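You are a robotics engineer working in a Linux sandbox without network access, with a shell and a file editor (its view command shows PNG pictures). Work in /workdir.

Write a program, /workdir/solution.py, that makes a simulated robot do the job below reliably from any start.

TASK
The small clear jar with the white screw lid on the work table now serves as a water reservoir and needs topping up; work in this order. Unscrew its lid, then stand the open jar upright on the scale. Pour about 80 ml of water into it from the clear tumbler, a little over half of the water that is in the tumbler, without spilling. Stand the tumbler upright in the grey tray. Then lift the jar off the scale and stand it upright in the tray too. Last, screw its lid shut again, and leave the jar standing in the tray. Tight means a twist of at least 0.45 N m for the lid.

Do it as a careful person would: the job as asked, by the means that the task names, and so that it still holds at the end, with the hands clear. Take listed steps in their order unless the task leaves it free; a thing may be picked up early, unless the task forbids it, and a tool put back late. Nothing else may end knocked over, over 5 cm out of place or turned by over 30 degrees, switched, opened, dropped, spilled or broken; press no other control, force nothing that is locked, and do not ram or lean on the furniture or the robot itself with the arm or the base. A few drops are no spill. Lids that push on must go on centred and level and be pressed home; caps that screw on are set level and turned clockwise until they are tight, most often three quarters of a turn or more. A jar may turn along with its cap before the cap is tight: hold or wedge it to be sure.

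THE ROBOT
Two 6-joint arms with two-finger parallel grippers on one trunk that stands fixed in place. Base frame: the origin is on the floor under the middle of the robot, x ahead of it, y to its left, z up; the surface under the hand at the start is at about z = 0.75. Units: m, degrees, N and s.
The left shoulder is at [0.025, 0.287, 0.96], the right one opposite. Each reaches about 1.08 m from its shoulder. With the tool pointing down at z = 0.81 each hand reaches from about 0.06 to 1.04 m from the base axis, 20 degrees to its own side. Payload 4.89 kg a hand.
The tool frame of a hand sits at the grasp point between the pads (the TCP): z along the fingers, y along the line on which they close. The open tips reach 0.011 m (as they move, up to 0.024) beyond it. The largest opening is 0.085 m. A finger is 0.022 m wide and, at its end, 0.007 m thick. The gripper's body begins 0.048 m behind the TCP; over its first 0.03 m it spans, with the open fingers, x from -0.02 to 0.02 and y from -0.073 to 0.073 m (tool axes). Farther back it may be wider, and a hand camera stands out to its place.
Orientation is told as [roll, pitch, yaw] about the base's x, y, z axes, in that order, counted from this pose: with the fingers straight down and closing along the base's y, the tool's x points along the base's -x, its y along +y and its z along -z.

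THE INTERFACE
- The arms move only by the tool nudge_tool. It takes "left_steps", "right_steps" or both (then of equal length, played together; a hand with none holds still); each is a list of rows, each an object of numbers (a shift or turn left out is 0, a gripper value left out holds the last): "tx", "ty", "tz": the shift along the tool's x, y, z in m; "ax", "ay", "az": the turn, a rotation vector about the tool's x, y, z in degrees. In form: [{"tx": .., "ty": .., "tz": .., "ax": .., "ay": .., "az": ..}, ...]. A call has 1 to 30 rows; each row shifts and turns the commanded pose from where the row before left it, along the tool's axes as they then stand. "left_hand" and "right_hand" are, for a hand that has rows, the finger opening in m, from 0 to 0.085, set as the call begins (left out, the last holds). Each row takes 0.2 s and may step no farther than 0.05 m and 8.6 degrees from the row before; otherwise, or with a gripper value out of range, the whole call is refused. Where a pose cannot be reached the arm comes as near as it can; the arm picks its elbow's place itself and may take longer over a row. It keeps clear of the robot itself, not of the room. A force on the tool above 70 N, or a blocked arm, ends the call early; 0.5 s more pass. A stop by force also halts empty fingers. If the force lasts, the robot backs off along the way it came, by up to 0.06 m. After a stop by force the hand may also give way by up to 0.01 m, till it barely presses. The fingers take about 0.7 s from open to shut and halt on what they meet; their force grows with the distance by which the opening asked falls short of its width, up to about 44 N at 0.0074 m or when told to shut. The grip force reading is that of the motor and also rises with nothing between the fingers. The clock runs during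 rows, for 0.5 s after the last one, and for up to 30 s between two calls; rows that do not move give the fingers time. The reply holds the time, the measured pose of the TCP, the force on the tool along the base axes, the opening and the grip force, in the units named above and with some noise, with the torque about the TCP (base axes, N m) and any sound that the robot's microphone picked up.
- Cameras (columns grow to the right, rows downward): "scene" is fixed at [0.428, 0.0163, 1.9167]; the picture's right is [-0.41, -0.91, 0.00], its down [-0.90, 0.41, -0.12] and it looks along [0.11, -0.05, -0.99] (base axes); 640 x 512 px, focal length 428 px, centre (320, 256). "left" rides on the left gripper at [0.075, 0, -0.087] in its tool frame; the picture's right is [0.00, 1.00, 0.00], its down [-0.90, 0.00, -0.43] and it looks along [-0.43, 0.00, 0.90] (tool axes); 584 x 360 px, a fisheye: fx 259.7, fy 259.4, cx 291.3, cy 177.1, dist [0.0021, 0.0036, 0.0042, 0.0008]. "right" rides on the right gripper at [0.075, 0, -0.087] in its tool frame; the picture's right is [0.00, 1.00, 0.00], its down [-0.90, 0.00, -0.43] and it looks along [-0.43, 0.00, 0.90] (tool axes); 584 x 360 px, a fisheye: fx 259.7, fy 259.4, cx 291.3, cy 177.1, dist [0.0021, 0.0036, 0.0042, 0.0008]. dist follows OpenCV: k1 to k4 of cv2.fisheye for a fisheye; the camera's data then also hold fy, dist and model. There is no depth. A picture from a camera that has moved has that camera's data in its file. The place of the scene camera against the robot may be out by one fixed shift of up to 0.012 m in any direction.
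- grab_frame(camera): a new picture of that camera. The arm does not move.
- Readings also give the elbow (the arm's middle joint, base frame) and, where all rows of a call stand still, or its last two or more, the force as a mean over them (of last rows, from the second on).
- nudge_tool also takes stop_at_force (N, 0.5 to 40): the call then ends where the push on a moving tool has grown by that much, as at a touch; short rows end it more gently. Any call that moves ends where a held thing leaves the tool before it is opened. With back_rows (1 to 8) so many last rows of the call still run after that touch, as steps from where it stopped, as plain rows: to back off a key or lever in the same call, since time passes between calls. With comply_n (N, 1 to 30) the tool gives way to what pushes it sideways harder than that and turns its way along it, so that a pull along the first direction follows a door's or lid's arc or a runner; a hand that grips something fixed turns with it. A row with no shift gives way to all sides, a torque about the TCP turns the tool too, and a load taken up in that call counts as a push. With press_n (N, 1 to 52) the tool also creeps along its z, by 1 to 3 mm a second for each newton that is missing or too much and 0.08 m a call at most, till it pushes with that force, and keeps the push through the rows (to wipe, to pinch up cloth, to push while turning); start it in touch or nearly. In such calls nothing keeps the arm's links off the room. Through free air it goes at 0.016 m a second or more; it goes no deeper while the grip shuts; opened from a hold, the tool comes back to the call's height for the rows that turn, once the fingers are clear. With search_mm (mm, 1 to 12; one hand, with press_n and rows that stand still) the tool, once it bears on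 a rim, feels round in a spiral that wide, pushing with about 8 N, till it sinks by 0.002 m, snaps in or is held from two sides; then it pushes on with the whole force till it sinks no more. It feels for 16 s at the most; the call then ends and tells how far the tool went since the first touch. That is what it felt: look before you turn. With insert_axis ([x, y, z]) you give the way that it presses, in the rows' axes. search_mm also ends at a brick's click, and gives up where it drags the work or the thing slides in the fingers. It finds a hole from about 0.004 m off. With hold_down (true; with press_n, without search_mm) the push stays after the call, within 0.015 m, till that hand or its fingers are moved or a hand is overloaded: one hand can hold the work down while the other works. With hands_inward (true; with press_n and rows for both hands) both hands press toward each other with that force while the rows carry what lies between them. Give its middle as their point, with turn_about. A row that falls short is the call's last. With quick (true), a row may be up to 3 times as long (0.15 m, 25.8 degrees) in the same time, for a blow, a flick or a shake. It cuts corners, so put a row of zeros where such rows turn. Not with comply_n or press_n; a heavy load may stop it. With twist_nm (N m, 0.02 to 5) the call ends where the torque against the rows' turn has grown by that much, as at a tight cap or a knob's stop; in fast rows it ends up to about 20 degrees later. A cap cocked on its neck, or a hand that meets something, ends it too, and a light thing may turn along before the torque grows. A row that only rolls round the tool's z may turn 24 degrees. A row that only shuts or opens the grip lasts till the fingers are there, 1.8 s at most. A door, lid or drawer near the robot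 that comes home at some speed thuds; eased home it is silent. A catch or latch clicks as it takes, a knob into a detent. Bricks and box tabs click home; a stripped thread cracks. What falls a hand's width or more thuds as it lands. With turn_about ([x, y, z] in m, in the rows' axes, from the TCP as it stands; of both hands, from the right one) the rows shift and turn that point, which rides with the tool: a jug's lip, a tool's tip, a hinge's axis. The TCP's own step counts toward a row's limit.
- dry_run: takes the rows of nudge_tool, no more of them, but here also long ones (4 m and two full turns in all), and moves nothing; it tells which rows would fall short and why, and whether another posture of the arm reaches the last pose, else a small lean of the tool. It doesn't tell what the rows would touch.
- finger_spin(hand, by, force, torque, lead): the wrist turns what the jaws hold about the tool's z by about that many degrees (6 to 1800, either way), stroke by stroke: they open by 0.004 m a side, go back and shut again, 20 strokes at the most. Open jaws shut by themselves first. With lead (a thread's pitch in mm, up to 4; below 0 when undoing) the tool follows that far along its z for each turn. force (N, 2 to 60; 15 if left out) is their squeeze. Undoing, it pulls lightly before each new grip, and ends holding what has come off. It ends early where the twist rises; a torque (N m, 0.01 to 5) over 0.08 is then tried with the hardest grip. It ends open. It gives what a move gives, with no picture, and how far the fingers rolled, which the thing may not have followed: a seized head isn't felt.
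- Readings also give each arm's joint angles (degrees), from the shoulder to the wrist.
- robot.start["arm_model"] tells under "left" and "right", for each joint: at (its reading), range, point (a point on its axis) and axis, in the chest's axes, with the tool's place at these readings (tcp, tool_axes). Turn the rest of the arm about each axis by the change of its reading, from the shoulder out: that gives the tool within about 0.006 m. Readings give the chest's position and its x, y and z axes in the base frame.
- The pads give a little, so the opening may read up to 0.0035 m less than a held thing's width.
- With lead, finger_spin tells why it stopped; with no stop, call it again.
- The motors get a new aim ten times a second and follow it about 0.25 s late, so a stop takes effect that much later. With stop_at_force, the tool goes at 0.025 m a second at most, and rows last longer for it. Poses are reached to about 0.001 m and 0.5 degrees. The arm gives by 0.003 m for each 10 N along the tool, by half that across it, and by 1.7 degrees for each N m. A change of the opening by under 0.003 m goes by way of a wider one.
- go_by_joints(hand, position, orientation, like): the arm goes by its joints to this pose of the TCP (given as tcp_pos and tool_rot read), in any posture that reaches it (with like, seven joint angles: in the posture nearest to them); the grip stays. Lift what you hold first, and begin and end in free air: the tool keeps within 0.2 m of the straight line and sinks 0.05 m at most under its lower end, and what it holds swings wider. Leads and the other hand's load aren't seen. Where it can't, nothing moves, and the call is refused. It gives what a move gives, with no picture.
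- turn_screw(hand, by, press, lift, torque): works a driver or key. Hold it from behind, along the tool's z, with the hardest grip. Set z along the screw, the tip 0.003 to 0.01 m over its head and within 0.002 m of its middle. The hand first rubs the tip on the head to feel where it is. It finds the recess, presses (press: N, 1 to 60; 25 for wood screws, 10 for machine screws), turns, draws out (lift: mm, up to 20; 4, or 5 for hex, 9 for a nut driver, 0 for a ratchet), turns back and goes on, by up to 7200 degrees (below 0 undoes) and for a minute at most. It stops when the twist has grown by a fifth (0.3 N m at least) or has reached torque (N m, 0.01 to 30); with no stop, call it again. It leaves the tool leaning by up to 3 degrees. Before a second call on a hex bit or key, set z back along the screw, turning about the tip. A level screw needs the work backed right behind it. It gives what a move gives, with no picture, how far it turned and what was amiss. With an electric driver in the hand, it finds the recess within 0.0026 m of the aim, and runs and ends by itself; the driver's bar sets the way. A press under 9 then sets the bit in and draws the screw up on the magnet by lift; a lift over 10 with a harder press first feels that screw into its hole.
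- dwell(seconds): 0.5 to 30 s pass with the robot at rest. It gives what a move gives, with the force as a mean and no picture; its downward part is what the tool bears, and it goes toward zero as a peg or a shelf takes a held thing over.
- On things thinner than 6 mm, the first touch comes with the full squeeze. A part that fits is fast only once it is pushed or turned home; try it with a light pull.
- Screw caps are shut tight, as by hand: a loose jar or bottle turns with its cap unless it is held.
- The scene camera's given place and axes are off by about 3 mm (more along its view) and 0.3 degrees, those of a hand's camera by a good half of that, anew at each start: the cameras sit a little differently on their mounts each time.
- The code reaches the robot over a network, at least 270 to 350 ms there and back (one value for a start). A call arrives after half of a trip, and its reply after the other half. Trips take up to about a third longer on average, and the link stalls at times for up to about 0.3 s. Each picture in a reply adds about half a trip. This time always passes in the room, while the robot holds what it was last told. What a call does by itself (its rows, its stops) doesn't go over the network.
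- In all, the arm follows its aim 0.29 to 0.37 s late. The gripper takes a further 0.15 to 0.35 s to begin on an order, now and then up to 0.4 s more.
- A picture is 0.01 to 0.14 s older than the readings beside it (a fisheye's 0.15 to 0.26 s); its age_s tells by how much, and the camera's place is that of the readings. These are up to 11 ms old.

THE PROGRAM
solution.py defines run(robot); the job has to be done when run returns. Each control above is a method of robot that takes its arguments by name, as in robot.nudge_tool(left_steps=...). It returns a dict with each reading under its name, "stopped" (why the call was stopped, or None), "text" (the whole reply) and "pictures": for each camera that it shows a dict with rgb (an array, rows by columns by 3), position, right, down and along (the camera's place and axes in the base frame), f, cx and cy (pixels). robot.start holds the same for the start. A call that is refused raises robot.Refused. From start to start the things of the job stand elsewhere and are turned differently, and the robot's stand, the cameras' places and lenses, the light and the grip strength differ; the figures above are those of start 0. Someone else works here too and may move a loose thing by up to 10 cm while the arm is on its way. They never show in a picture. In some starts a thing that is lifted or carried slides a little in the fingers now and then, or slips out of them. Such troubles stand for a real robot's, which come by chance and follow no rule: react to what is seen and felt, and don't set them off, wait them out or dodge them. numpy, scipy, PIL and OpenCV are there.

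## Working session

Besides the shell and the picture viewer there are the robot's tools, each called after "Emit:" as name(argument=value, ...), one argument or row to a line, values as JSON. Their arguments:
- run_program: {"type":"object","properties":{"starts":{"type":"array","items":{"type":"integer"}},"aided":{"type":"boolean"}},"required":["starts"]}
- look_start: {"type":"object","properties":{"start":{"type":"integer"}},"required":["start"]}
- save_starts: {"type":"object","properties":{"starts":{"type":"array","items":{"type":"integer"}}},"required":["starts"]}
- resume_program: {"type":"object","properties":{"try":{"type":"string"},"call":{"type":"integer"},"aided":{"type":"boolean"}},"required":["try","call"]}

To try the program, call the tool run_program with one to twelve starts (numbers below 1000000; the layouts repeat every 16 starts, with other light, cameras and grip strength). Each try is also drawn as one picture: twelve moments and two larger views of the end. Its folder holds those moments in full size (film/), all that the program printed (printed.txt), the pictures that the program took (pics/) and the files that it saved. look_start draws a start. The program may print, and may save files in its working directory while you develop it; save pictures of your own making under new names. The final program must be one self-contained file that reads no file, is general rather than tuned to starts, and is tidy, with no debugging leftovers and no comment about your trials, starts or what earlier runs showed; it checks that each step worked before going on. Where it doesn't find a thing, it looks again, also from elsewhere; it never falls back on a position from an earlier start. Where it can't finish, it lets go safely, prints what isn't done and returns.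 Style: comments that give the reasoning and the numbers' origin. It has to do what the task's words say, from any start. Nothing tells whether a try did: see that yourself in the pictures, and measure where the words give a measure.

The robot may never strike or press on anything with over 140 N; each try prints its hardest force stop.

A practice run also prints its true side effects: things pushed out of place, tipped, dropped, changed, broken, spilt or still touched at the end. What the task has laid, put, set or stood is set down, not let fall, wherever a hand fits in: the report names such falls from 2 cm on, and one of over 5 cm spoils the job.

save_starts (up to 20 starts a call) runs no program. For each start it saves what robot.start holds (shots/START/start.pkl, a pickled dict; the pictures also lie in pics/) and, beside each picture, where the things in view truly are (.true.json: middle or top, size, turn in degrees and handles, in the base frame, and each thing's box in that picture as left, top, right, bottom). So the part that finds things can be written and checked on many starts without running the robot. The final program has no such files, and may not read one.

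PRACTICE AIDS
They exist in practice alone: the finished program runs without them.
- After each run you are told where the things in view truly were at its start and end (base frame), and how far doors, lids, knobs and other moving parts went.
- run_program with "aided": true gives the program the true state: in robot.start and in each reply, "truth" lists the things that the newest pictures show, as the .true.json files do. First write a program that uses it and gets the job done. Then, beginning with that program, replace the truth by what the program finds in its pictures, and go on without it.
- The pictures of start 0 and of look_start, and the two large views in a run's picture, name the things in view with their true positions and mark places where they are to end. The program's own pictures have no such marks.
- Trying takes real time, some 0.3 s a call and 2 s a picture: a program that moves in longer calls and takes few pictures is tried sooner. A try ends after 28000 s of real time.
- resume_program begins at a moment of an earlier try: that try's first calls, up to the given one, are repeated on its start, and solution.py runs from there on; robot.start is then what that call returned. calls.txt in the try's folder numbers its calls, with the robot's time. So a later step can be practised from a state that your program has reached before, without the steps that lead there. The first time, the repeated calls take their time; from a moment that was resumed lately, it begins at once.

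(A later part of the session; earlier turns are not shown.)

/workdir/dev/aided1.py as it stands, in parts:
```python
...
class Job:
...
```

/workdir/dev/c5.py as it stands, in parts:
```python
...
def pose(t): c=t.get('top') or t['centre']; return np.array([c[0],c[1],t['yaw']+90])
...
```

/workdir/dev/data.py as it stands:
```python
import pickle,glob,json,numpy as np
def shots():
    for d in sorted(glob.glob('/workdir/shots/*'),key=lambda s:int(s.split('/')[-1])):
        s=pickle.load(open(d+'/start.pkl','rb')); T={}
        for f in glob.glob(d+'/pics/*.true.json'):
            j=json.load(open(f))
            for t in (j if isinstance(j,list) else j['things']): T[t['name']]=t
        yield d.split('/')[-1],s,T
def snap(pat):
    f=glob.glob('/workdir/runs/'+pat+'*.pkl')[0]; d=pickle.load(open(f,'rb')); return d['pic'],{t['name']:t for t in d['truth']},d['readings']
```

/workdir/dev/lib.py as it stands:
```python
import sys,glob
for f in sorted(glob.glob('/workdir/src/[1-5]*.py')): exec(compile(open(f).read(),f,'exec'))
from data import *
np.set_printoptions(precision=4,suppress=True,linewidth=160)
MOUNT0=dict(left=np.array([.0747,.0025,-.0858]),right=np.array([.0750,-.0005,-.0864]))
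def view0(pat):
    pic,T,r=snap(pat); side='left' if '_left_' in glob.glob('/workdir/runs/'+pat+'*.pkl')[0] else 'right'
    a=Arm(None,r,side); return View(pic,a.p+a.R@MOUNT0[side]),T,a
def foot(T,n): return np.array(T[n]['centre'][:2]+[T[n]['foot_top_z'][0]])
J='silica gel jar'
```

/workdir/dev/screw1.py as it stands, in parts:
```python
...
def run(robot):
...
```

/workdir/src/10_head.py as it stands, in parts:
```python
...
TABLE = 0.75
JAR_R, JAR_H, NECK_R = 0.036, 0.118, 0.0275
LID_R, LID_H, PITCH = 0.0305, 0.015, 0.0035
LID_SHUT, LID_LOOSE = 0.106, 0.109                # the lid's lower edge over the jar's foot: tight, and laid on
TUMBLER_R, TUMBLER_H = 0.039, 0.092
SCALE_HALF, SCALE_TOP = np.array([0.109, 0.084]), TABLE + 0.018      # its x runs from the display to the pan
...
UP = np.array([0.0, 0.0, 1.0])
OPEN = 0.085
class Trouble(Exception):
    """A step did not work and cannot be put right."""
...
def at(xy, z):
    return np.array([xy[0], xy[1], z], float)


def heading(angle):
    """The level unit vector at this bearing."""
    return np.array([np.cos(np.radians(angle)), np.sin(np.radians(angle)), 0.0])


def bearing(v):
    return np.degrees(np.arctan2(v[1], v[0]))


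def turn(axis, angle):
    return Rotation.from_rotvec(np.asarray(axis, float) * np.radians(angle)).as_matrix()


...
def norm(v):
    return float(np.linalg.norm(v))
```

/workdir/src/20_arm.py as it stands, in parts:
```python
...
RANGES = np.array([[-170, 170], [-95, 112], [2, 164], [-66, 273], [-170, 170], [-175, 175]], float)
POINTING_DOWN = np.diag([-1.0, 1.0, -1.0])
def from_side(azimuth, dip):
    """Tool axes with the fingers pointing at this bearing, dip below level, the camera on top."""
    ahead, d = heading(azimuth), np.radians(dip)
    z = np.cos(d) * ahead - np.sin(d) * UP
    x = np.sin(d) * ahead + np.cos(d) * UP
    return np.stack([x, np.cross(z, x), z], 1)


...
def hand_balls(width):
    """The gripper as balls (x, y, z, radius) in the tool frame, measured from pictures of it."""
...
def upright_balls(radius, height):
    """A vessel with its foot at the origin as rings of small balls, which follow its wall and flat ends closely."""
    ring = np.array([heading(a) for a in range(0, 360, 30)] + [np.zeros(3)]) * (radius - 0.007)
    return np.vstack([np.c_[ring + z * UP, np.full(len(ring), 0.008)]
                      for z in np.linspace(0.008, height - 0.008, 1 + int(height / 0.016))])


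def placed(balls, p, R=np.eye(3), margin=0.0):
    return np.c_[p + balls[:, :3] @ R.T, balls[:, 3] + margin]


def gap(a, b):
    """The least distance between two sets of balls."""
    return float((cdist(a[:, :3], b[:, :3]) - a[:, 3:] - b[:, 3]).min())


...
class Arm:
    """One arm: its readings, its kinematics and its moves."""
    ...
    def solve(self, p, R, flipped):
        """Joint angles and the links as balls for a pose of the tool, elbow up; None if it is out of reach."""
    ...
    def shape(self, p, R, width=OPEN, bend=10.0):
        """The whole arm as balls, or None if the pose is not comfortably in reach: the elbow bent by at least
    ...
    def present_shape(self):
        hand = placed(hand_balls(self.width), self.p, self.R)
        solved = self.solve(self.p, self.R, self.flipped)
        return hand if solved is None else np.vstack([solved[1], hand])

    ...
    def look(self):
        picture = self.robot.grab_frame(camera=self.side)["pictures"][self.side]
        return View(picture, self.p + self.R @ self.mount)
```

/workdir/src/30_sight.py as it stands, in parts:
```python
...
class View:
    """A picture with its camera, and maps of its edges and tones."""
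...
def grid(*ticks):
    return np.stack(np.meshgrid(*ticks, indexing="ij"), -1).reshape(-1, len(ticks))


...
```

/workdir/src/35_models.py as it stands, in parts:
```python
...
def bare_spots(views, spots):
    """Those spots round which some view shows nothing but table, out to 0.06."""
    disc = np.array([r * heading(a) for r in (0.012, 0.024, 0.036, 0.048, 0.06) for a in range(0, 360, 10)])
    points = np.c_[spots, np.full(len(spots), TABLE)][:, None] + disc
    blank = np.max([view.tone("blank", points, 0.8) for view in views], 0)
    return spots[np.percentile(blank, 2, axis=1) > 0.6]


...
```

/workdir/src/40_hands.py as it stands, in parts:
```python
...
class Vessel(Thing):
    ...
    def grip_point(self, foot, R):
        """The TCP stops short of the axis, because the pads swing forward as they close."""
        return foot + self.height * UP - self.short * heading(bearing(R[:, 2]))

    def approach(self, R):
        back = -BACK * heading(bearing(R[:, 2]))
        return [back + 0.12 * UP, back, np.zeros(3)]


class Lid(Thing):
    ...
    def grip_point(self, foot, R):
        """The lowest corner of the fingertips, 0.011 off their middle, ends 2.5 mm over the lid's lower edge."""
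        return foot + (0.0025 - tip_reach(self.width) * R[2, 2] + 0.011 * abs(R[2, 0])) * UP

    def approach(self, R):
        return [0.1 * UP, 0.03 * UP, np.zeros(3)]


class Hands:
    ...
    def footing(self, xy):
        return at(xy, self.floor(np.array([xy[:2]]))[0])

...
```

```bash
cd /workdir/dev; cat > mock.py <<'E'
from lib import *
import lib,time,traceback
class Refused(Exception): pass
class Fake:
    Refused=Refused
    def __init__(s,start,T,rng,move,slip):
        s.start=start; s.r={k:v for k,v in start.items() if k!='pictures'}; s.rng=rng; s.t=0; s.calls=0; s.pics=0
        s.A={k:Arm(None,s.r,k) for k in('left','right')}
        s.pose={k:(a.p,a.R) for k,a in s.A.items()}; s.flip=dict(left=False,right=False)
        s.foot=dict(jar=at(T[J]['centre'],TABLE),tumbler=at(T['tumbler']['centre'],TABLE)); s.foot['lid']=s.foot['jar']+LID_SHUT*UP
        t=T['print tray']; s.tray=np.r_[t['top'][:2],(t['yaw']+180)%180-90]; s.scale=np.r_[T['kitchen scale pan']['top'][:2],0]-[.018,0,0]
        s.held=dict(left=None,right=None); s.thread=265; s.on=True; s.toMove=set(move); s.slip=slip; s.worst={}; s.events=[]; s.poured=0; s.high=0
    def floor(s,n,f):
        if n=='lid' and norm((f-s.foot['jar'])[:2])<.02: return s.foot['jar'][2]+LID_LOOSE-PITCH*max(s.thread,0)/360
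        return s.job.footing(f)[2]
    def pub(s,k):
        p,R=s.pose[k]; s.r[k+'_tcp_pos']=list(p); s.r[k+'_tool_rot']=list(Rotation.from_matrix(R@POINTING_DOWN).as_euler('xyz',degrees=True))
        q=s.A[k].solve(p,R,s.flip[k])
        if q is None or (q[0]<RANGES[:,0]).any() or (q[0]>RANGES[:,1]).any(): raise RuntimeError('unreachable %s %s %s'%(k,p,q and q[0]))
        s.r[k+'_joint angles']=list(np.insert(q[0],2,0))
    def note(s,w,g):
        if g<s.worst.get(w,(9,))[0]: s.worst[w]=(round(g*1000),s.job.step)
    def check(s,k):
        sh={j:a.present_shape() for j,a in s.A.items()}
        s.note('arms',gap(sh['left'],sh['right'])) if True else 0
        M=dict(jar=(JAR_R,JAR_H),tumbler=(TUMBLER_R,TUMBLER_H),lid=(LID_R,LID_H))
        B={n:placed(upright_balls(*M[n]),f) for n,f in s.foot.items()}
        for n in B:
            if norm((s.foot[n]-s.pose[k][0])[:2])>.069 and not(n=='jar' and s.held[k]=='tumbler' and s.job.step=='pour'):
                g=gap(sh[k],B[n])
                if g*1000<s.worst.get(n,(9e9,))[0]: s.worst[n]=(round(g*1000),s.job.step)
        if s.held[k] in('jar','tumbler') and s.job.step!='pour': s.high=max(s.high,s.foot[s.held[k]][2]-TABLE)
    def note(s,w,g):
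        if g*1000<s.worst.get(w,(9e9,))[0]: s.worst[w]=(round(g*1000),s.job.step)
    def nudge_tool(s,stop_at_force=None,twist_nm=None,**kw):
        k='left' if 'left_steps' in kw else 'right'; rows=kw[k+'_steps']; stopped=None; s.calls+=1; s.t+=.85
        assert 1<=len(rows)<=30,len(rows)
        if k+'_hand' in kw:
            w=kw[k+'_hand']; s.t+=.9; s.held[k]=None
            if w==0:
                for t in(s.job.jar,s.job.tumbler,s.job.lid):
                    if t.arm.side==k and norm(t.grip_point(s.foot[t.name],s.pose[k][1])-s.pose[k][0])<.006:
                        w=t.width; s.held[k]=t.name; s.rel=getattr(s,'rel',{}); s.rel[k]=(s.foot[t.name]-s.pose[k][0])@s.pose[k][1]
            s.r[k+'_width']=w
        for r in rows:
            d=np.array([r.get(c,0) for c in('tx','ty','tz')]); a=np.array([r.get(c,0) for c in('ax','ay','az')])
            assert norm(d)<=.05 and norm(a)<=8.6,(norm(d),norm(a))
            s.t+=max(.2,norm(d)/.025 if stop_at_force else 0)
            p,R=s.pose[k]; s.pose[k]=p+R@d,R@turn(a,1); n=s.held[k]
            if n:
                f=s.pose[k][0]+s.pose[k][1]@s.rel[k]
                if n=='lid' and s.on:
                    s.thread-=(R@a)[2]
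                    if s.thread>0 and (R@d)[2]>0 and stop_at_force: s.pose[k]=p,R; stopped='pull'; break
                    if f[2]>s.foot['jar'][2]+.116:
                        assert s.thread<=0,'lid torn off'; s.on=False
                    tw=max(0,(s.thread-243)*.03) if (R@a)[2]<0 else 0; s.r[k+'_ft_torque']=[0,0,tw]
                    if twist_nm and tw>twist_nm: stopped='twist'
                elif f[2]<s.floor(n,f)-.0005 and s.job.step!='pour':
                    assert stop_at_force,'rammed %s %s'%(n,f)
                    s.pose[k]=s.pose[k][0]+(s.floor(n,f)-f[2])*UP,s.pose[k][1]; f[2]=s.floor(n,f); stopped='touch'
                    if n=='lid' and f[2]>.85: s.on=True; s.thread=0
                if n=='jar' and s.on: s.foot['lid']=s.foot['lid']+f-s.foot['jar']
                s.foot[n]=f
                if n=='tumbler' and (s.pose[k][1]@s.job.tumbler.seat[1])[2]<.45: s.poured=79
                if s.slip and .02<f[2]-s.floor(n,f)<.05 and s.rng.random()<.02 and not s.poured==-1 and (s.pose[k][1]@getattr(s.job,n).seat[1])[2]>.99:
                    s.slip-=1; dz=(s.floor(n,f)-f[2])*UP; s.foot[n]=f+dz; s.held[k]=None; s.r[k+'_width']=0.; stopped='left'; s.events.append('slip %s@%s'%(n,s.job.step))
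                    if n=='jar' and s.on: s.foot['lid']=s.foot['lid']+dz
                    if n=='lid' and s.foot[n][2]>.85: s.on=True; s.thread=0
            for m in list(s.toMove):
                if norm(s.pose[k][0]-s.foot[m]-.05*UP)<s.trig and k==('right' if m=='jar' else 'left') and s.flip[k]:
                    for _ in range(100):
                        f=s.foot[m]+s.rng.uniform(.04,.1)*heading(s.rng.uniform(0,360)); o=s.foot['jar' if m!='jar' else 'tumbler']
                        if f[0]>.345 and f[1]<s.scale[1]+.25 and norm(f-o)>.11 and norm(f-s.foot['lid'])>.09 and (np.abs((f-s.scale)[:2])>SCALE_HALF+.045).any() and gap(s.A[k].present_shape(),placed(upright_balls(.04,.12),f))>.01:
                            if m=='jar': s.foot['lid']=s.foot['lid']+f-s.foot[m]
                            s.foot[m]=f; s.events.append('moved %s %s'%(m,np.round(f[:2],2))); break
                    s.toMove.remove(m)
            s.pub(k); s.check(k)
            if stopped: break
        s.pub(k); return dict(s.r,stopped=stopped)
    def go_by_joints(s,hand,position,orientation,like):
        s.t+=4.3; s.calls+=1; s.flip[hand]=like[5]<0; s.pose[hand]=np.array(position),Rotation.from_euler('xyz',orientation,degrees=True).as_matrix()@POINTING_DOWN; s.pub(hand); return dict(s.r,stopped=None)
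    def grab_frame(s,camera): s.t+=1.1; s.pics+=1; return dict(pictures={camera:None})
class MJ(Job):
    step=''
    def attempt(s,step): s.step=step.__name__; t=s.robot.t; Job.attempt(s,step); s.times.append(round(s.robot.t-t))
    def survey(s):
        F=s.robot; s.flats={TRAY:F.tray,SCALE:F.scale}; s.jar.foot=F.foot['jar'].copy(); s.tumbler.foot=F.foot['tumbler'].copy(); s.bare=s.B; F.t+=8
        for a in s.arms: a.mount=np.zeros(3)
    def sight(s,t,v):
        f=s.robot.foot[t.name]; ok=norm(f-t.foot)<.125 and f[2]<.8
        if ok: t.foot=s.footing(f)
        return ok
    def hunt_for(s,t,r,v=None):
        if s.robot.foot[t.name][2]>.8: raise Trouble('hunt')
        t.foot=s.footing(s.robot.foot[t.name]); s.robot.events.append('hunt')
    def check_scene(s): s.robot.t+=2;s.robot.pics+=1
    def check_seat(s,t): t.arm.look()
    def sight_tray(s,v): pass
    def lid_on_jar(s): s.right.look(); return s.robot.foot['lid'].copy() if s.robot.on else None
    def planned_strokes(s,*a):
        r=Job.planned_strokes(s,*a); s.plans.append(r); return r
lib.View=lambda *a:None
BARE=pickle.load(open('bare.pkl','rb'))
def one(n,st,T,seed,move,slip):
    rng=np.random.default_rng(seed); F=Fake(st,T,rng,move,slip); F.trig=rng.uniform(.15,.3); j=MJ(F); F.job=j; j.B=BARE[n]; j.times=[]; j.plans=[]
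    lib.read_display=lambda v,p:184+F.poured; out=[]; lib.print=lambda *a:out.append(' '.join(map(str,a)))
    t=time.time()
    try: j.run()
    except Exception as e: out.append('EXC '+j.step+' '+traceback.format_exc()[-500:])
    out=[o for o in out if not o.startswith('scale')]
    print(n.rjust(2),seed,'%3.0fs'%F.t,j.times,'cpu %.0f'%(time.time()-t),F.calls,F.pics,'high %.2f'%F.high,j.plans,{k:v for k,v in F.worst.items() if v[0]<6},F.events,out,flush=True)
if __name__=='__main__':
    mode=sys.argv[1]; part=int(sys.argv[2])
    for n,st,T in shots():
        if (int(n)%2==part and len(sys.argv)<5 and (int(n)<16 or mode!='plain')) or n in sys.argv[4:]:
            one(n,st,T,int(sys.argv[3])*100+int(n),['jar','tumbler'] if 'move' in mode else [],2 if 'slip' in mode else 0)
E
python - <<'E'
from lib import *
G=grid(np.arange(.38,.63,.02),np.arange(-.26,.35,.02))
pickle.dump({n:bare_spots([View(s['pictures'][c]) for c in('scene','left','right')],G) for n,s,T in shots()},open('bare.pkl','wb'))
E
cat > mk.sh <<'E'
export OMP_NUM_THREADS=1; cd /workdir/dev; python mock.py $1 0 $2 > o0.txt 2>&1 & python mock.py $1 1 $2 > o1.txt 2>&1; wait; cat o0.txt o1.txt | sort -n
E
bash mk.sh plain 0
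```

```text
 0 0 138s [8, 89, 23] cpu 6 38 13 high 0.04 [(0, -115, 60)] {} [] ['EXC pour turn self.call("nudge_tool", **{f"{self.side}_steps": rows}, **options)\n           ~~~~~~~~~^^^^^^^^^^^^^^^^^^^^^^^^^^^^^^^^^^^^^^^^^^^^^^^^^^^^^^^^^\n  File "/workdir/src/20_arm.py", line 194, in call\n    reply = getattr(self.robot, control)(**arguments)\n  File "/workdir/dev/mock.py", line 65, in nudge_tool\n    if n==\'tumbler\' and (s.pose[k][1]@s.job.tumbler.seat[1])[2]<.45: s.poured=79\n                                      ~~~~~~~~~~~~~~~~~~^^^\nTypeError: \'NoneType\' object is not subscriptable\n']
 1 1 127s [8, 77, 23] cpu 5 34 12 high 0.04 [(0, -115, 60)] {} [] ['EXC pour turn self.call("nudge_tool", **{f"{self.side}_steps": rows}, **options)\n           ~~~~~~~~~^^^^^^^^^^^^^^^^^^^^^^^^^^^^^^^^^^^^^^^^^^^^^^^^^^^^^^^^^\n  File "/workdir/src/20_arm.py", line 194, in call\n    reply = getattr(self.robot, control)(**arguments)\n  File "/workdir/dev/mock.py", line 65, in nudge_tool\n    if n==\'tumbler\' and (s.pose[k][1]@s.job.tumbler.seat[1])[2]<.45: s.poured=79\n                                      ~~~~~~~~~~~~~~~~~~^^^\nTypeError: \'NoneType\' object is not subscriptable\n']
 2 2  17s [8] cpu 0 3 0 high 0.00 [] {} [] ['Stopped: there is no room to take the jar. Not done: unscrew the lid, stand the jar on the scale, pour the water, stand the tumbler in the tray, stand the jar in the tray, screw the lid shut.']
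 3 3 133s [8, 84, 23] cpu 5 36 12 high 0.04 [(0, -115, 60)] {} [] ['EXC pour turn self.call("nudge_tool", **{f"{self.side}_steps": rows}, **options)\n           ~~~~~~~~~^^^^^^^^^^^^^^^^^^^^^^^^^^^^^^^^^^^^^^^^^^^^^^^^^^^^^^^^^\n  File "/workdir/src/20_arm.py", line 194, in call\n    reply = getattr(self.robot, control)(**arguments)\n  File "/workdir/dev/mock.py", line 65, in nudge_tool\n    if n==\'tumbler\' and (s.pose[k][1]@s.job.tumbler.seat[1])[2]<.45: s.poured=79\n                                      ~~~~~~~~~~~~~~~~~~^^^\nTypeError: \'NoneType\' object is not subscriptable\n']
 4 4 130s [8, 81, 23] cpu 6 36 12 high 0.04 [(0, -115, 60)] {} [] ['EXC pour turn self.call("nudge_tool", **{f"{self.side}_steps": rows}, **options)\n           ~~~~~~~~~^^^^^^^^^^^^^^^^^^^^^^^^^^^^^^^^^^^^^^^^^^^^^^^^^^^^^^^^^\n  File "/workdir/src/20_arm.py", line 194, in call\n    reply = getattr(self.robot, control)(**arguments)\n  File "/workdir/dev/mock.py", line 65, in nudge_tool\n    if n==\'tumbler\' and (s.pose[k][1]@s.job.tumbler.seat[1])[2]<.45: s.poured=79\n                                      ~~~~~~~~~~~~~~~~~~^^^\nTypeError: \'NoneType\' object is not subscriptable\n']
 5 5 128s [8, 79, 24] cpu 6 35 12 high 0.04 [(0, -115, 60)] {} [] ['EXC pour turn self.call("nudge_tool", **{f"{self.side}_steps": rows}, **options)\n           ~~~~~~~~~^^^^^^^^^^^^^^^^^^^^^^^^^^^^^^^^^^^^^^^^^^^^^^^^^^^^^^^^^\n  File "/workdir/src/20_arm.py", line 194, in call\n    reply = getattr(self.robot, control)(**arguments)\n  File "/workdir/dev/mock.py", line 65, in nudge_tool\n    if n==\'tumbler\' and (s.pose[k][1]@s.job.tumbler.seat[1])[2]<.45: s.poured=79\n                                      ~~~~~~~~~~~~~~~~~~^^^\nTypeError: \'NoneType\' object is not subscriptable\n']
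 6 6 137s [8, 88, 23] cpu 5 38 13 high 0.04 [(0, -115, 60)] {} [] ['EXC pour turn self.call("nudge_tool", **{f"{self.side}_steps": rows}, **options)\n           ~~~~~~~~~^^^^^^^^^^^^^^^^^^^^^^^^^^^^^^^^^^^^^^^^^^^^^^^^^^^^^^^^^\n  File "/workdir/src/20_arm.py", line 194, in call\n    reply = getattr(self.robot, control)(**arguments)\n  File "/workdir/dev/mock.py", line 65, in nudge_tool\n    if n==\'tumbler\' and (s.pose[k][1]@s.job.tumbler.seat[1])[2]<.45: s.poured=79\n                                      ~~~~~~~~~~~~~~~~~~^^^\nTypeError: \'NoneType\' object is not subscriptable\n']
 7 7 132s [8, 82, 23] cpu 7 36 12 high 0.04 [(0, -115, 60)] {} [] ['EXC pour turn self.call("nudge_tool", **{f"{self.side}_steps": rows}, **options)\n           ~~~~~~~~~^^^^^^^^^^^^^^^^^^^^^^^^^^^^^^^^^^^^^^^^^^^^^^^^^^^^^^^^^\n  File "/workdir/src/20_arm.py", line 194, in call\n    reply = getattr(self.robot, control)(**arguments)\n  File "/workdir/dev/mock.py", line 65, in nudge_tool\n    if n==\'tumbler\' and (s.pose[k][1]@s.job.tumbler.seat[1])[2]<.45: s.poured=79\n                                      ~~~~~~~~~~~~~~~~~~^^^\nTypeError: \'NoneType\' object is not subscriptable\n']
 8 8 126s [8, 78, 23] cpu 4 35 12 high 0.04 [(0, -115, 60)] {} [] ['EXC pour turn self.call("nudge_tool", **{f"{self.side}_steps": rows}, **options)\n           ~~~~~~~~~^^^^^^^^^^^^^^^^^^^^^^^^^^^^^^^^^^^^^^^^^^^^^^^^^^^^^^^^^\n  File "/workdir/src/20_arm.py", line 194, in call\n    reply = getattr(self.robot, control)(**arguments)\n  File "/workdir/dev/mock.py", line 65, in nudge_tool\n    if n==\'tumbler\' and (s.pose[k][1]@s.job.tumbler.seat[1])[2]<.45: s.poured=79\n                                      ~~~~~~~~~~~~~~~~~~^^^\nTypeError: \'NoneType\' object is not subscriptable\n']
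 9 9 128s [8, 80, 22] cpu 5 35 12 high 0.04 [(0, -115, 60)] {} [] ['EXC pour turn self.call("nudge_tool", **{f"{self.side}_steps": rows}, **options)\n           ~~~~~~~~~^^^^^^^^^^^^^^^^^^^^^^^^^^^^^^^^^^^^^^^^^^^^^^^^^^^^^^^^^\n  File "/workdir/src/20_arm.py", line 194, in call\n    reply = getattr(self.robot, control)(**arguments)\n  File "/workdir/dev/mock.py", line 65, in nudge_tool\n    if n==\'tumbler\' and (s.pose[k][1]@s.job.tumbler.seat[1])[2]<.45: s.poured=79\n                                      ~~~~~~~~~~~~~~~~~~^^^\nTypeError: \'NoneType\' object is not subscriptable\n']
10 10 126s [8, 79, 22] cpu 5 35 12 high 0.04 [(0, -115, 60)] {} [] ['EXC pour turn self.call("nudge_tool", **{f"{self.side}_steps": rows}, **options)\n           ~~~~~~~~~^^^^^^^^^^^^^^^^^^^^^^^^^^^^^^^^^^^^^^^^^^^^^^^^^^^^^^^^^\n  File "/workdir/src/20_arm.py", line 194, in call\n    reply = getattr(self.robot, control)(**arguments)\n  File "/workdir/dev/mock.py", line 65, in nudge_tool\n    if n==\'tumbler\' and (s.pose[k][1]@s.job.tumbler.seat[1])[2]<.45: s.poured=79\n                                      ~~~~~~~~~~~~~~~~~~^^^\nTypeError: \'NoneType\' object is not subscriptable\n']
11 11 133s [8, 85, 24] cpu 6 37 12 high 0.04 [(0, -115, 60)] {} [] ['EXC pour turn self.call("nudge_tool", **{f"{self.side}_steps": rows}, **options)\n           ~~~~~~~~~^^^^^^^^^^^^^^^^^^^^^^^^^^^^^^^^^^^^^^^^^^^^^^^^^^^^^^^^^\n  File "/workdir/src/20_arm.py", line 194, in call\n    reply = getattr(self.robot, control)(**arguments)\n  File "/workdir/dev/mock.py", line 65, in nudge_tool\n    if n==\'tumbler\' and (s.pose[k][1]@s.job.tumbler.seat[1])[2]<.45: s.poured=79\n                                      ~~~~~~~~~~~~~~~~~~^^^\nTypeError: \'NoneType\' object is not subscriptable\n']
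12 12  18s [8] cpu 0 3 0 high 0.00 [] {} [] ['Stopped: there is no room to take the jar. Not done: unscrew the lid, stand the jar on the scale, pour the water, stand the tumbler in the tray, stand the jar in the tray, screw the lid shut.']
13 13 129s [8, 80, 24] cpu 5 35 12 high 0.04 [(0, -115, 60)] {} [] ['EXC pour turn self.call("nudge_tool", **{f"{self.side}_steps": rows}, **options)\n           ~~~~~~~~~^^^^^^^^^^^^^^^^^^^^^^^^^^^^^^^^^^^^^^^^^^^^^^^^^^^^^^^^^\n  File "/workdir/src/20_arm.py", line 194, in call\n    reply = getattr(self.robot, control)(**arguments)\n  File "/workdir/dev/mock.py", line 65, in nudge_tool\n    if n==\'tumbler\' and (s.pose[k][1]@s.job.tumbler.seat[1])[2]<.45: s.poured=79\n                                      ~~~~~~~~~~~~~~~~~~^^^\nTypeError: \'NoneType\' object is not subscriptable\n']
14 14 128s [8, 80, 23] cpu 5 35 12 high 0.04 [(0, -115, 60)] {} [] ['EXC pour turn self.call("nudge_tool", **{f"{self.side}_steps": rows}, **options)\n           ~~~~~~~~~^^^^^^^^^^^^^^^^^^^^^^^^^^^^^^^^^^^^^^^^^^^^^^^^^^^^^^^^^\n  File "/workdir/src/20_arm.py", line 194, in call\n    reply = getattr(self.robot, control)(**arguments)\n  File "/workdir/dev/mock.py", line 65, in nudge_tool\n    if n==\'tumbler\' and (s.pose[k][1]@s.job.tumbler.seat[1])[2]<.45: s.poured=79\n                                      ~~~~~~~~~~~~~~~~~~^^^\nTypeError: \'NoneType\' object is not subscriptable\n']
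15 15 132s [8, 83, 24] cpu 5 36 12 high 0.04 [(0, -115, 60)] {} [] ['EXC pour turn self.call("nudge_tool", **{f"{self.side}_steps": rows}, **options)\n           ~~~~~~~~~^^^^^^^^^^^^^^^^^^^^^^^^^^^^^^^^^^^^^^^^^^^^^^^^^^^^^^^^^\n  File "/workdir/src/20_arm.py", line 194, in call\n    reply = getattr(self.robot, control)(**arguments)\n  File "/workdir/dev/mock.py", line 65, in nudge_tool\n    if n==\'tumbler\' and (s.pose[k][1]@s.job.tumbler.seat[1])[2]<.45: s.poured=79\n                                      ~~~~~~~~~~~~~~~~~~^^^\nTypeError: \'NoneType\' object is not subscriptable\n']
```

```bash
cd /workdir/dev; sed -i "s/if n=='tumbler' and (s.pose/if n=='tumbler' and s.job.tumbler.seat and (s.pose/; s/if s.slip and .02/if s.slip and getattr(s.job,n).seat and .02/; s/traceback.format_exc()\[-500:\]/traceback.format_exc()[-250:]/" mock.py; cat > f1.py <<'E'
from lib import *
n,st,T=next(shots())
class Rb: start=st
j=Job(Rb())
for a in j.arms: j.left.readings[a.side+'_joint angles']=[0,0,0,0,0,-90,0]
for th,ys in((j.jar,np.arange(-.52,.15,.06)),(j.tumbler,np.arange(-.12,.38,.06))):
  for stages in (lambda R:[np.zeros(3)],lambda R:[np.zeros(3),-.055*heading(bearing(R[:,2])),-.055*heading(bearing(R[:,2]))+.12*UP],th.approach):
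    print(th.name,'      ',' '.join('%9.2f'%y for y in ys))
    for x in (.34,.37,.40,.44):
        row=[]
        for y in ys:
            ok=[az for az in range(-150,155,5) for R in [from_side(az,th.dip)] if all(th.arm.shape(th.grip_point(at((x,y),TABLE),R)+s,R) is not None for s in stages(R))]
            row.append('%4d:%-4d'%(ok[0],ok[-1]) if ok else '    -    ')
        print('      %.2f'%x,' '.join(row))
a=j.right
for az in range(-120,0,10):
    R=from_side(az,1); p=j.jar.grip_point(at((.37,-.28),TABLE),R)
    for s in j.jar.approach(R):
        so=a.solve(p+s,R,True)
        if so: q,l=so; h=placed(hand_balls(OPEN),p+s,R); print(az,np.round(q),'%.3f %.3f %.3f'%((l[3:,2]-l[3:,3]).min()-TABLE,gap(l[:9],l[-6:]),gap(l[:17],h)),end=' | ')
    print()
E
python f1.py
```

```text
jar            -0.52     -0.46     -0.40     -0.34     -0.28     -0.22     -0.16     -0.10     -0.04      0.02      0.08      0.14
      0.34     -         -         -         -      -15:-15    -5:0       0:15      5:30     10:70     10:80     15:85     15:95  
      0.37  -60:-60      -         -      -25:-25   -15:-15   -10:0      -5:15      0:55      5:70     10:80     10:85     15:90  
      0.40  -60:-50   -50:-45   -40:-35   -30:-25   -20:-10   -10:5      -5:20      0:60      5:70      5:75     10:85     10:90  
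      0.44  -60:-45   -50:-35   -40:-30   -30:-15   -25:-5    -15:10    -10:50     -5:60      0:70      5:75      5:85     10:90  
jar            -0.52     -0.46     -0.40     -0.34     -0.28     -0.22     -0.16     -0.10     -0.04      0.02      0.08      0.14
      0.34     -         -         -         -         -        0:0       5:10     10:20     15:35     15:70     20:80     20:85  
      0.37     -         -         -         -         -        0:0       5:10     10:20     10:40     15:70     15:80     20:85  
      0.40     -         -         -         -         -       -5:0       0:10      5:25     10:60     10:70     15:80     15:85  
      0.44  -50:-45   -40:-40   -30:-30   -25:-20   -15:-10   -10:0      -5:15      0:50      5:60     10:70     10:75     15:85  
jar            -0.52     -0.46     -0.40     -0.34     -0.28     -0.22     -0.16     -0.10     -0.04      0.02      0.08      0.14
      0.34     -         -         -         -         -         -       10:10     15:20     15:30     20:70     20:80     20:85  
      0.37     -         -         -         -         -        0:0       5:10     10:20     15:35     15:70     20:75     20:85  
      0.40     -         -         -         -         -       -5:0       0:10      5:20     10:40     15:65     15:75     15:85  
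      0.44  -50:-50   -40:-40   -30:-30   -20:-20   -15:-10   -10:0      -5:10      0:25      5:60     10:65     10:75     15:80  
tumbler            -0.12     -0.06      0.00      0.06      0.12      0.18      0.24      0.30      0.36
      0.34 -100:-20   -90:-15   -85:-15   -70:-10   -55:-5    -15:0       0:5      15:15       -    
      0.37  -95:-15   -90:-15   -80:-10   -70:-5    -60:-5    -45:5       0:10     15:20     25:30  
      0.40  -95:-15   -90:-10   -80:-10   -70:-5    -60:0     -45:5      -5:15     10:20     20:30  
      0.44  -95:-10   -90:-10   -80:-5    -70:0     -60:5     -50:10    -40:15    -25:25     15:30  
tumbler            -0.12     -0.06      0.00      0.06      0.12      0.18      0.24      0.30      0.36
      0.34  -90:-25   -85:-20   -75:-20   -35:-15   -20:-10   -10:-5       -         -         -    
      0.37  -90:-20   -85:-20   -75:-15   -60:-15   -20:-10   -10:-5      5:5        -         -    
      0.40  -90:-20   -80:-15   -75:-15   -60:-10   -25:-5    -10:0       0:5      15:15     25:25  
      0.44  -90:-15   -80:-15   -75:-10   -65:-5    -50:0     -15:5       0:10     10:15     20:25  
tumbler            -0.12     -0.06      0.00      0.06      0.12      0.18      0.24      0.30      0.36
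      0.34  -90:-25   -80:-25   -70:-20   -30:-15   -20:-15   -10:-10      -         -         -    
      0.37  -90:-20   -80:-20   -70:-15   -35:-15   -20:-10   -10:-5       -         -         -    
      0.40  -90:-20   -80:-15   -70:-15   -60:-10   -20:-5    -10:0       5:5        -         -    
      0.44  -85:-15   -80:-15   -70:-10   -60:-5    -50:-5    -10:0       0:10     10:15     20:25  
-120 [  29.   62.   81.  233. -121.  179.] 0.039 0.180 -0.028 | -120 [  29.   75.   74.  240. -121.  179.] -0.081 0.178 -0.012 | -120 [  25.   71.   87.  250. -125.  179.] -0.081 0.180 -0.003 | 
-110 [  34.   60.   85.  236. -126.  179.] 0.039 0.182 -0.030 | -110 [  34.   74.   78.  243. -126.  179.] -0.081 0.180 -0.019 | -110 [  29.   70.   91.  252. -131.  179.] -0.081 0.183 -0.012 | 
-100 [  38.   58.   90.  239. -132.  179.] 0.039 0.183 -0.036 | -100 [  38.   72.   83.  247. -132.  179.] -0.081 0.182 -0.025 | -100 [  33.   69.   94.  255. -137.  179.] -0.081 0.186 -0.019 | 
-90 [  42.   56.   96.  243. -138.  179.] 0.039 0.185 -0.038 | -90 [  42.   71.   89.  251. -138.  179.] -0.081 0.185 -0.028 | -90 [  36.   69.   99.  259. -144.  179.] -0.081 0.184 -0.025 | 
-80 [  46.   54.  102.  247. -144.  179.] 0.039 0.185 -0.043 | -80 [  46.   69.   95.  256. -144.  179.] -0.081 0.188 -0.030 | -80 [  39.   68.  104.  264. -151.  178.] -0.081 0.179 -0.033 | 
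-70 [  49.   52.  108.  252. -151.  178.] 0.039 0.176 -0.050 | -70 [  49.   68.  101.  261. -151.  178.] -0.081 0.183 -0.035 | -70 [  41.   67.  109.  269. -159.  177.] -0.081 0.173 -0.040 | 
-60 [  52.   50.  115.  258. -158.  178.] 0.039 0.167 -0.055 | -60 [  52.   67.  108.  268. -158.  178.] -0.081 0.175 -0.038 | -60 [  43.   67.  114.  275. -167.  176.] -0.080 0.163 -0.045 | 
-50 [  55.   49.  122.  265. -165.  176.] 0.039 0.147 -0.059 | -50 [  55.   67.  114.  275. -165.  176.] -0.081 0.161 -0.041 | -50 [  44.   67.  117.  -71. -176.  165.] -0.077 0.147 -0.041 | 
-40 [  57.   48.  129.  275. -173.  171.] 0.041 0.120 -0.058 | -40 [  57.   68.  120.  -73. -173.  171.] -0.079 0.138 -0.039 | -40 [  44.   33.  136.   70. -174.    9.] 0.038 0.163 -0.045 | 
-30 [  57.   12.  135.   39. -177.   18.] 0.150 0.165 -0.037 | -30 [  57.   34.  137.   62. -177.   18.] 0.038 0.160 -0.037 | -30 [  42.   31.  144.   82. -162.    3.] 0.038 0.121 -0.022 | 
-20 [  55.    1.  147.   54. -165.    4.] 0.150 0.103 -0.030 | -20 [  55.   31.  149.   87. -165.    4.] 0.038 0.089 -0.030 | -20 [  37.   31.  152.   91. -147.    2.] 0.038 0.073 0.012 | 
-10 [  48.  -10.  156.   55. -148.    2.] 0.150 0.030 0.011 | -10 [  48.   34.  160.  101. -148.    2.] 0.038 0.023 0.011 | -10 [  27.   34.  160.  103. -127.    1.] 0.038 0.021 0.058 | 
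```

```bash
cd /workdir/dev; cat > f2.py <<'E'
from lib import *
n,st,T=next(shots())
class Rb: start=st
j=Job(Rb())
for a in j.arms: j.left.readings[a.side+'_joint angles']=[0,0,0,0,0,-90,0]
for th,ys in((j.jar,np.arange(-.52,.0,.06)),(j.tumbler,np.arange(.12,.38,.06))):
  for dip in (th.dip,20,30,40,50):
    print(th.name,'%3d   '%dip,' '.join('%9.2f'%y for y in ys))
    for x in (.33,.36,.39,.42):
        row=[]
        for y in ys:
            ok=[az for az in range(-150,155,2) for R in [from_side(az,dip)] if all(th.arm.shape(th.grip_point(at((x,y),TABLE),R)+s,R) is not None for s in [np.zeros(3),-.07*R[:,2],-.07*R[:,2]+.09*UP])]
            row.append('%4d:%-4d'%(ok[0],ok[-1]) if ok else '    -    ')
        print('      %.2f'%x,' '.join(row))
E
python f2.py; cat > f3.py <<'E'
from data import *
for n,s,T in shots(): print(n,T['silica gel jar']['centre'][:2],T['tumbler']['centre'][:2],end='; ')
E
python f3.py
```

```text
jar   1        -0.52     -0.46     -0.40     -0.34     -0.28     -0.22     -0.16     -0.10     -0.04
      0.33     -         -         -         -         -         -       10:10     14:22     16:34  
      0.36     -         -         -         -         -        0:0       6:10     10:22     12:34  
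      0.39     -         -         -         -         -       -4:0       2:10      6:22     10:38  
      0.42  -50:-48   -40:-40      -      -22:-22   -14:-10    -8:0      -2:12      2:24      6:58  
jar  20        -0.52     -0.46     -0.40     -0.34     -0.28     -0.22     -0.16     -0.10     -0.04
      0.33     -         -         -         -         -         -       10:14     14:24     18:68  
      0.36     -         -         -         -         -        0:2       6:76     10:70     14:68  
      0.39  -50:-50      -         -         -      -10:-10    -4:66      2:14      8:28     12:70  
      0.42  -50:-46   -40:-38   -30:-28   -22:-18   -14:56     -6:4       0:16      4:58      8:72  
jar  30        -0.52     -0.46     -0.40     -0.34     -0.28     -0.22     -0.16     -0.10     -0.04
      0.33  -96:-86   -84:-74   -72:-62   -60:-50   -50:-40  -130:2    -122:14     10:90     14:100 
      0.36  -94:-54   -84:-76   -72:-64   -62:-52  -142:-10  -132:2       2:78      8:90     10:98  
      0.39  -88:-50   -80:-42   -70:-32  -150:-20  -144:-8   -134:64      0:78      4:154     8:154 
      0.42  -54:-44   -78:-38   -68:-28  -150:-18  -144:56    -10:154    -4:154     0:154     6:154 
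jar  40        -0.52     -0.46     -0.40     -0.34     -0.28     -0.22     -0.16     -0.10     -0.04
      0.33 -100:-60   -88:-74   -76:-60   -64:-24   -52:-8    -44:6     -36:76   -124:92   -118:102 
      0.36  -98:-52   -88:-44   -76:-34   -66:-20   -56:-6    -46:8    -132:80   -126:92    -20:100 
      0.39  -98:-46   -88:-38   -76:-28   -66:-16   -58:-4   -142:68   -134:82   -128:92    -20:98  
      0.42  -96:16    -86:-32   -76:-22   -68:-12  -150:58   -144:72   -136:82    -36:90     -4:96  
jar  50        -0.52     -0.46     -0.40     -0.34     -0.28     -0.22     -0.16     -0.10     -0.04
      0.33 -104:-56   -92:-48   -78:-36   -66:-22   -56:-4    -46:14    -38:80    -30:94   -122:104 
      0.36 -102:-46   -90:-40   -80:-28   -68:-14   -58:0     -48:64    -40:82    -32:94   -124:100 
      0.39 -100:-36   -90:-30   -80:-20   -68:-8    -58:52    -50:72    -42:84   -132:92   -128:98  
      0.42  -96:20    -88:26    -78:34    -68:48    -60:62    -50:74    -42:84   -134:90   -130:96  
tumbler  16         0.12      0.18      0.24      0.30      0.36
      0.33  -20:-14   -10:-8       -         -         -    
      0.36  -20:-10    -8:-4      2:2        -         -    
      0.39  -22:-6    -10:0       2:6      12:12       -    
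      0.42  -24:-2    -10:2       0:8      12:16     22:24  
tumbler  20         0.12      0.18      0.24      0.30      0.36
      0.33  -22:-12   -10:-8       -         -         -    
      0.36  -22:-8    -10:-4      2:2        -         -    
      0.39  -24:-6    -10:0       0:6      12:14       -    
      0.42  -54:-2    -12:2       0:8      10:16     22:24  
tumbler  30         0.12      0.18      0.24      0.30      0.36
      0.33  -92:26    -82:38      2:46     44:56     54:68  
      0.36  -92:-6    -82:36      2:50     14:58     56:70  
      0.39  -90:-2    -82:38    -70:48    -60:60     24:70  
      0.42 -150:0     -80:6     -72:48    -60:58    -50:68  
tumbler  40         0.12      0.18      0.24      0.30      0.36
      0.33  -96:126   -84:42      0:52     14:62     30:72  
      0.36  -94:128   -84:44    -70:54     12:64     26:74  
      0.39  -94:130   -84:138   -74:54    -60:64     22:74  
      0.42  -92:132   -84:140   -74:148   -64:64    -52:74  
tumbler  50         0.12      0.18      0.24      0.30      0.36
      0.33 -100:36    -88:46     -4:54     12:66     28:78  
      0.36  -98:38    -88:48    -74:56      8:66     22:78  
      0.39  -96:40    -88:48    -76:58    -64:68    -46:78  
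      0.42  -94:138   -86:50    -78:58    -68:68    -56:78  
0 [0.506, -0.427] [0.385, 0.084]; 1 [0.401, -0.178] [0.458, 0.12]; 2 [0.366, -0.283] [0.468, 0.052]; 3 [0.434, -0.3] [0.48, 0.128]; 4 [0.54, -0.245] [0.453, -0.025]; 5 [0.397, -0.016] [0.533, 0.029]; 6 [0.644, -0.302] [0.443, 0.022]; 7 [0.535, -0.259] [0.361, 0.129]; 8 [0.488, -0.085] [0.522, 0.282]; 9 [0.462, 0.042] [0.357, 0.163]; 10 [0.593, -0.053] [0.411, 0.053]; 11 [0.414, -0.327] [0.59, 0.264]; 12 [0.397, -0.326] [0.368, 0.049]; 13 [0.501, -0.207] [0.557, 0.004]; 14 [0.652, -0.212] [0.501, 0.276]; 15 [0.439, -0.265] [0.488, 0.086]; 16 [0.506, -0.427] [0.385, 0.084]; 17 [0.401, -0.178] [0.458, 0.12]; 18 [0.366, -0.283] [0.468, 0.052]; 19 [0.434, -0.3] [0.48, 0.128]; 20 [0.54, -0.245] [0.453, -0.025]; 21 [0.397, -0.016] [0.533, 0.029]; 22 [0.644, -0.302] [0.443, 0.022]; 23 [0.535, -0.259] [0.361, 0.129]; 24 [0.488, -0.085] [0.522, 0.282]; 25 [0.462, 0.042] [0.357, 0.163]; 26 [0.593, -0.053] [0.411, 0.053]; 27 [0.414, -0.327] [0.59, 0.264]; 28 [0.397, -0.326] [0.368, 0.049]; 29 [0.501, -0.207] [0.557, 0.004]; 30 [0.652, -0.212] [0.501, 0.276]; 31 [0.439, -0.265] [0.488, 0.086]; 
```

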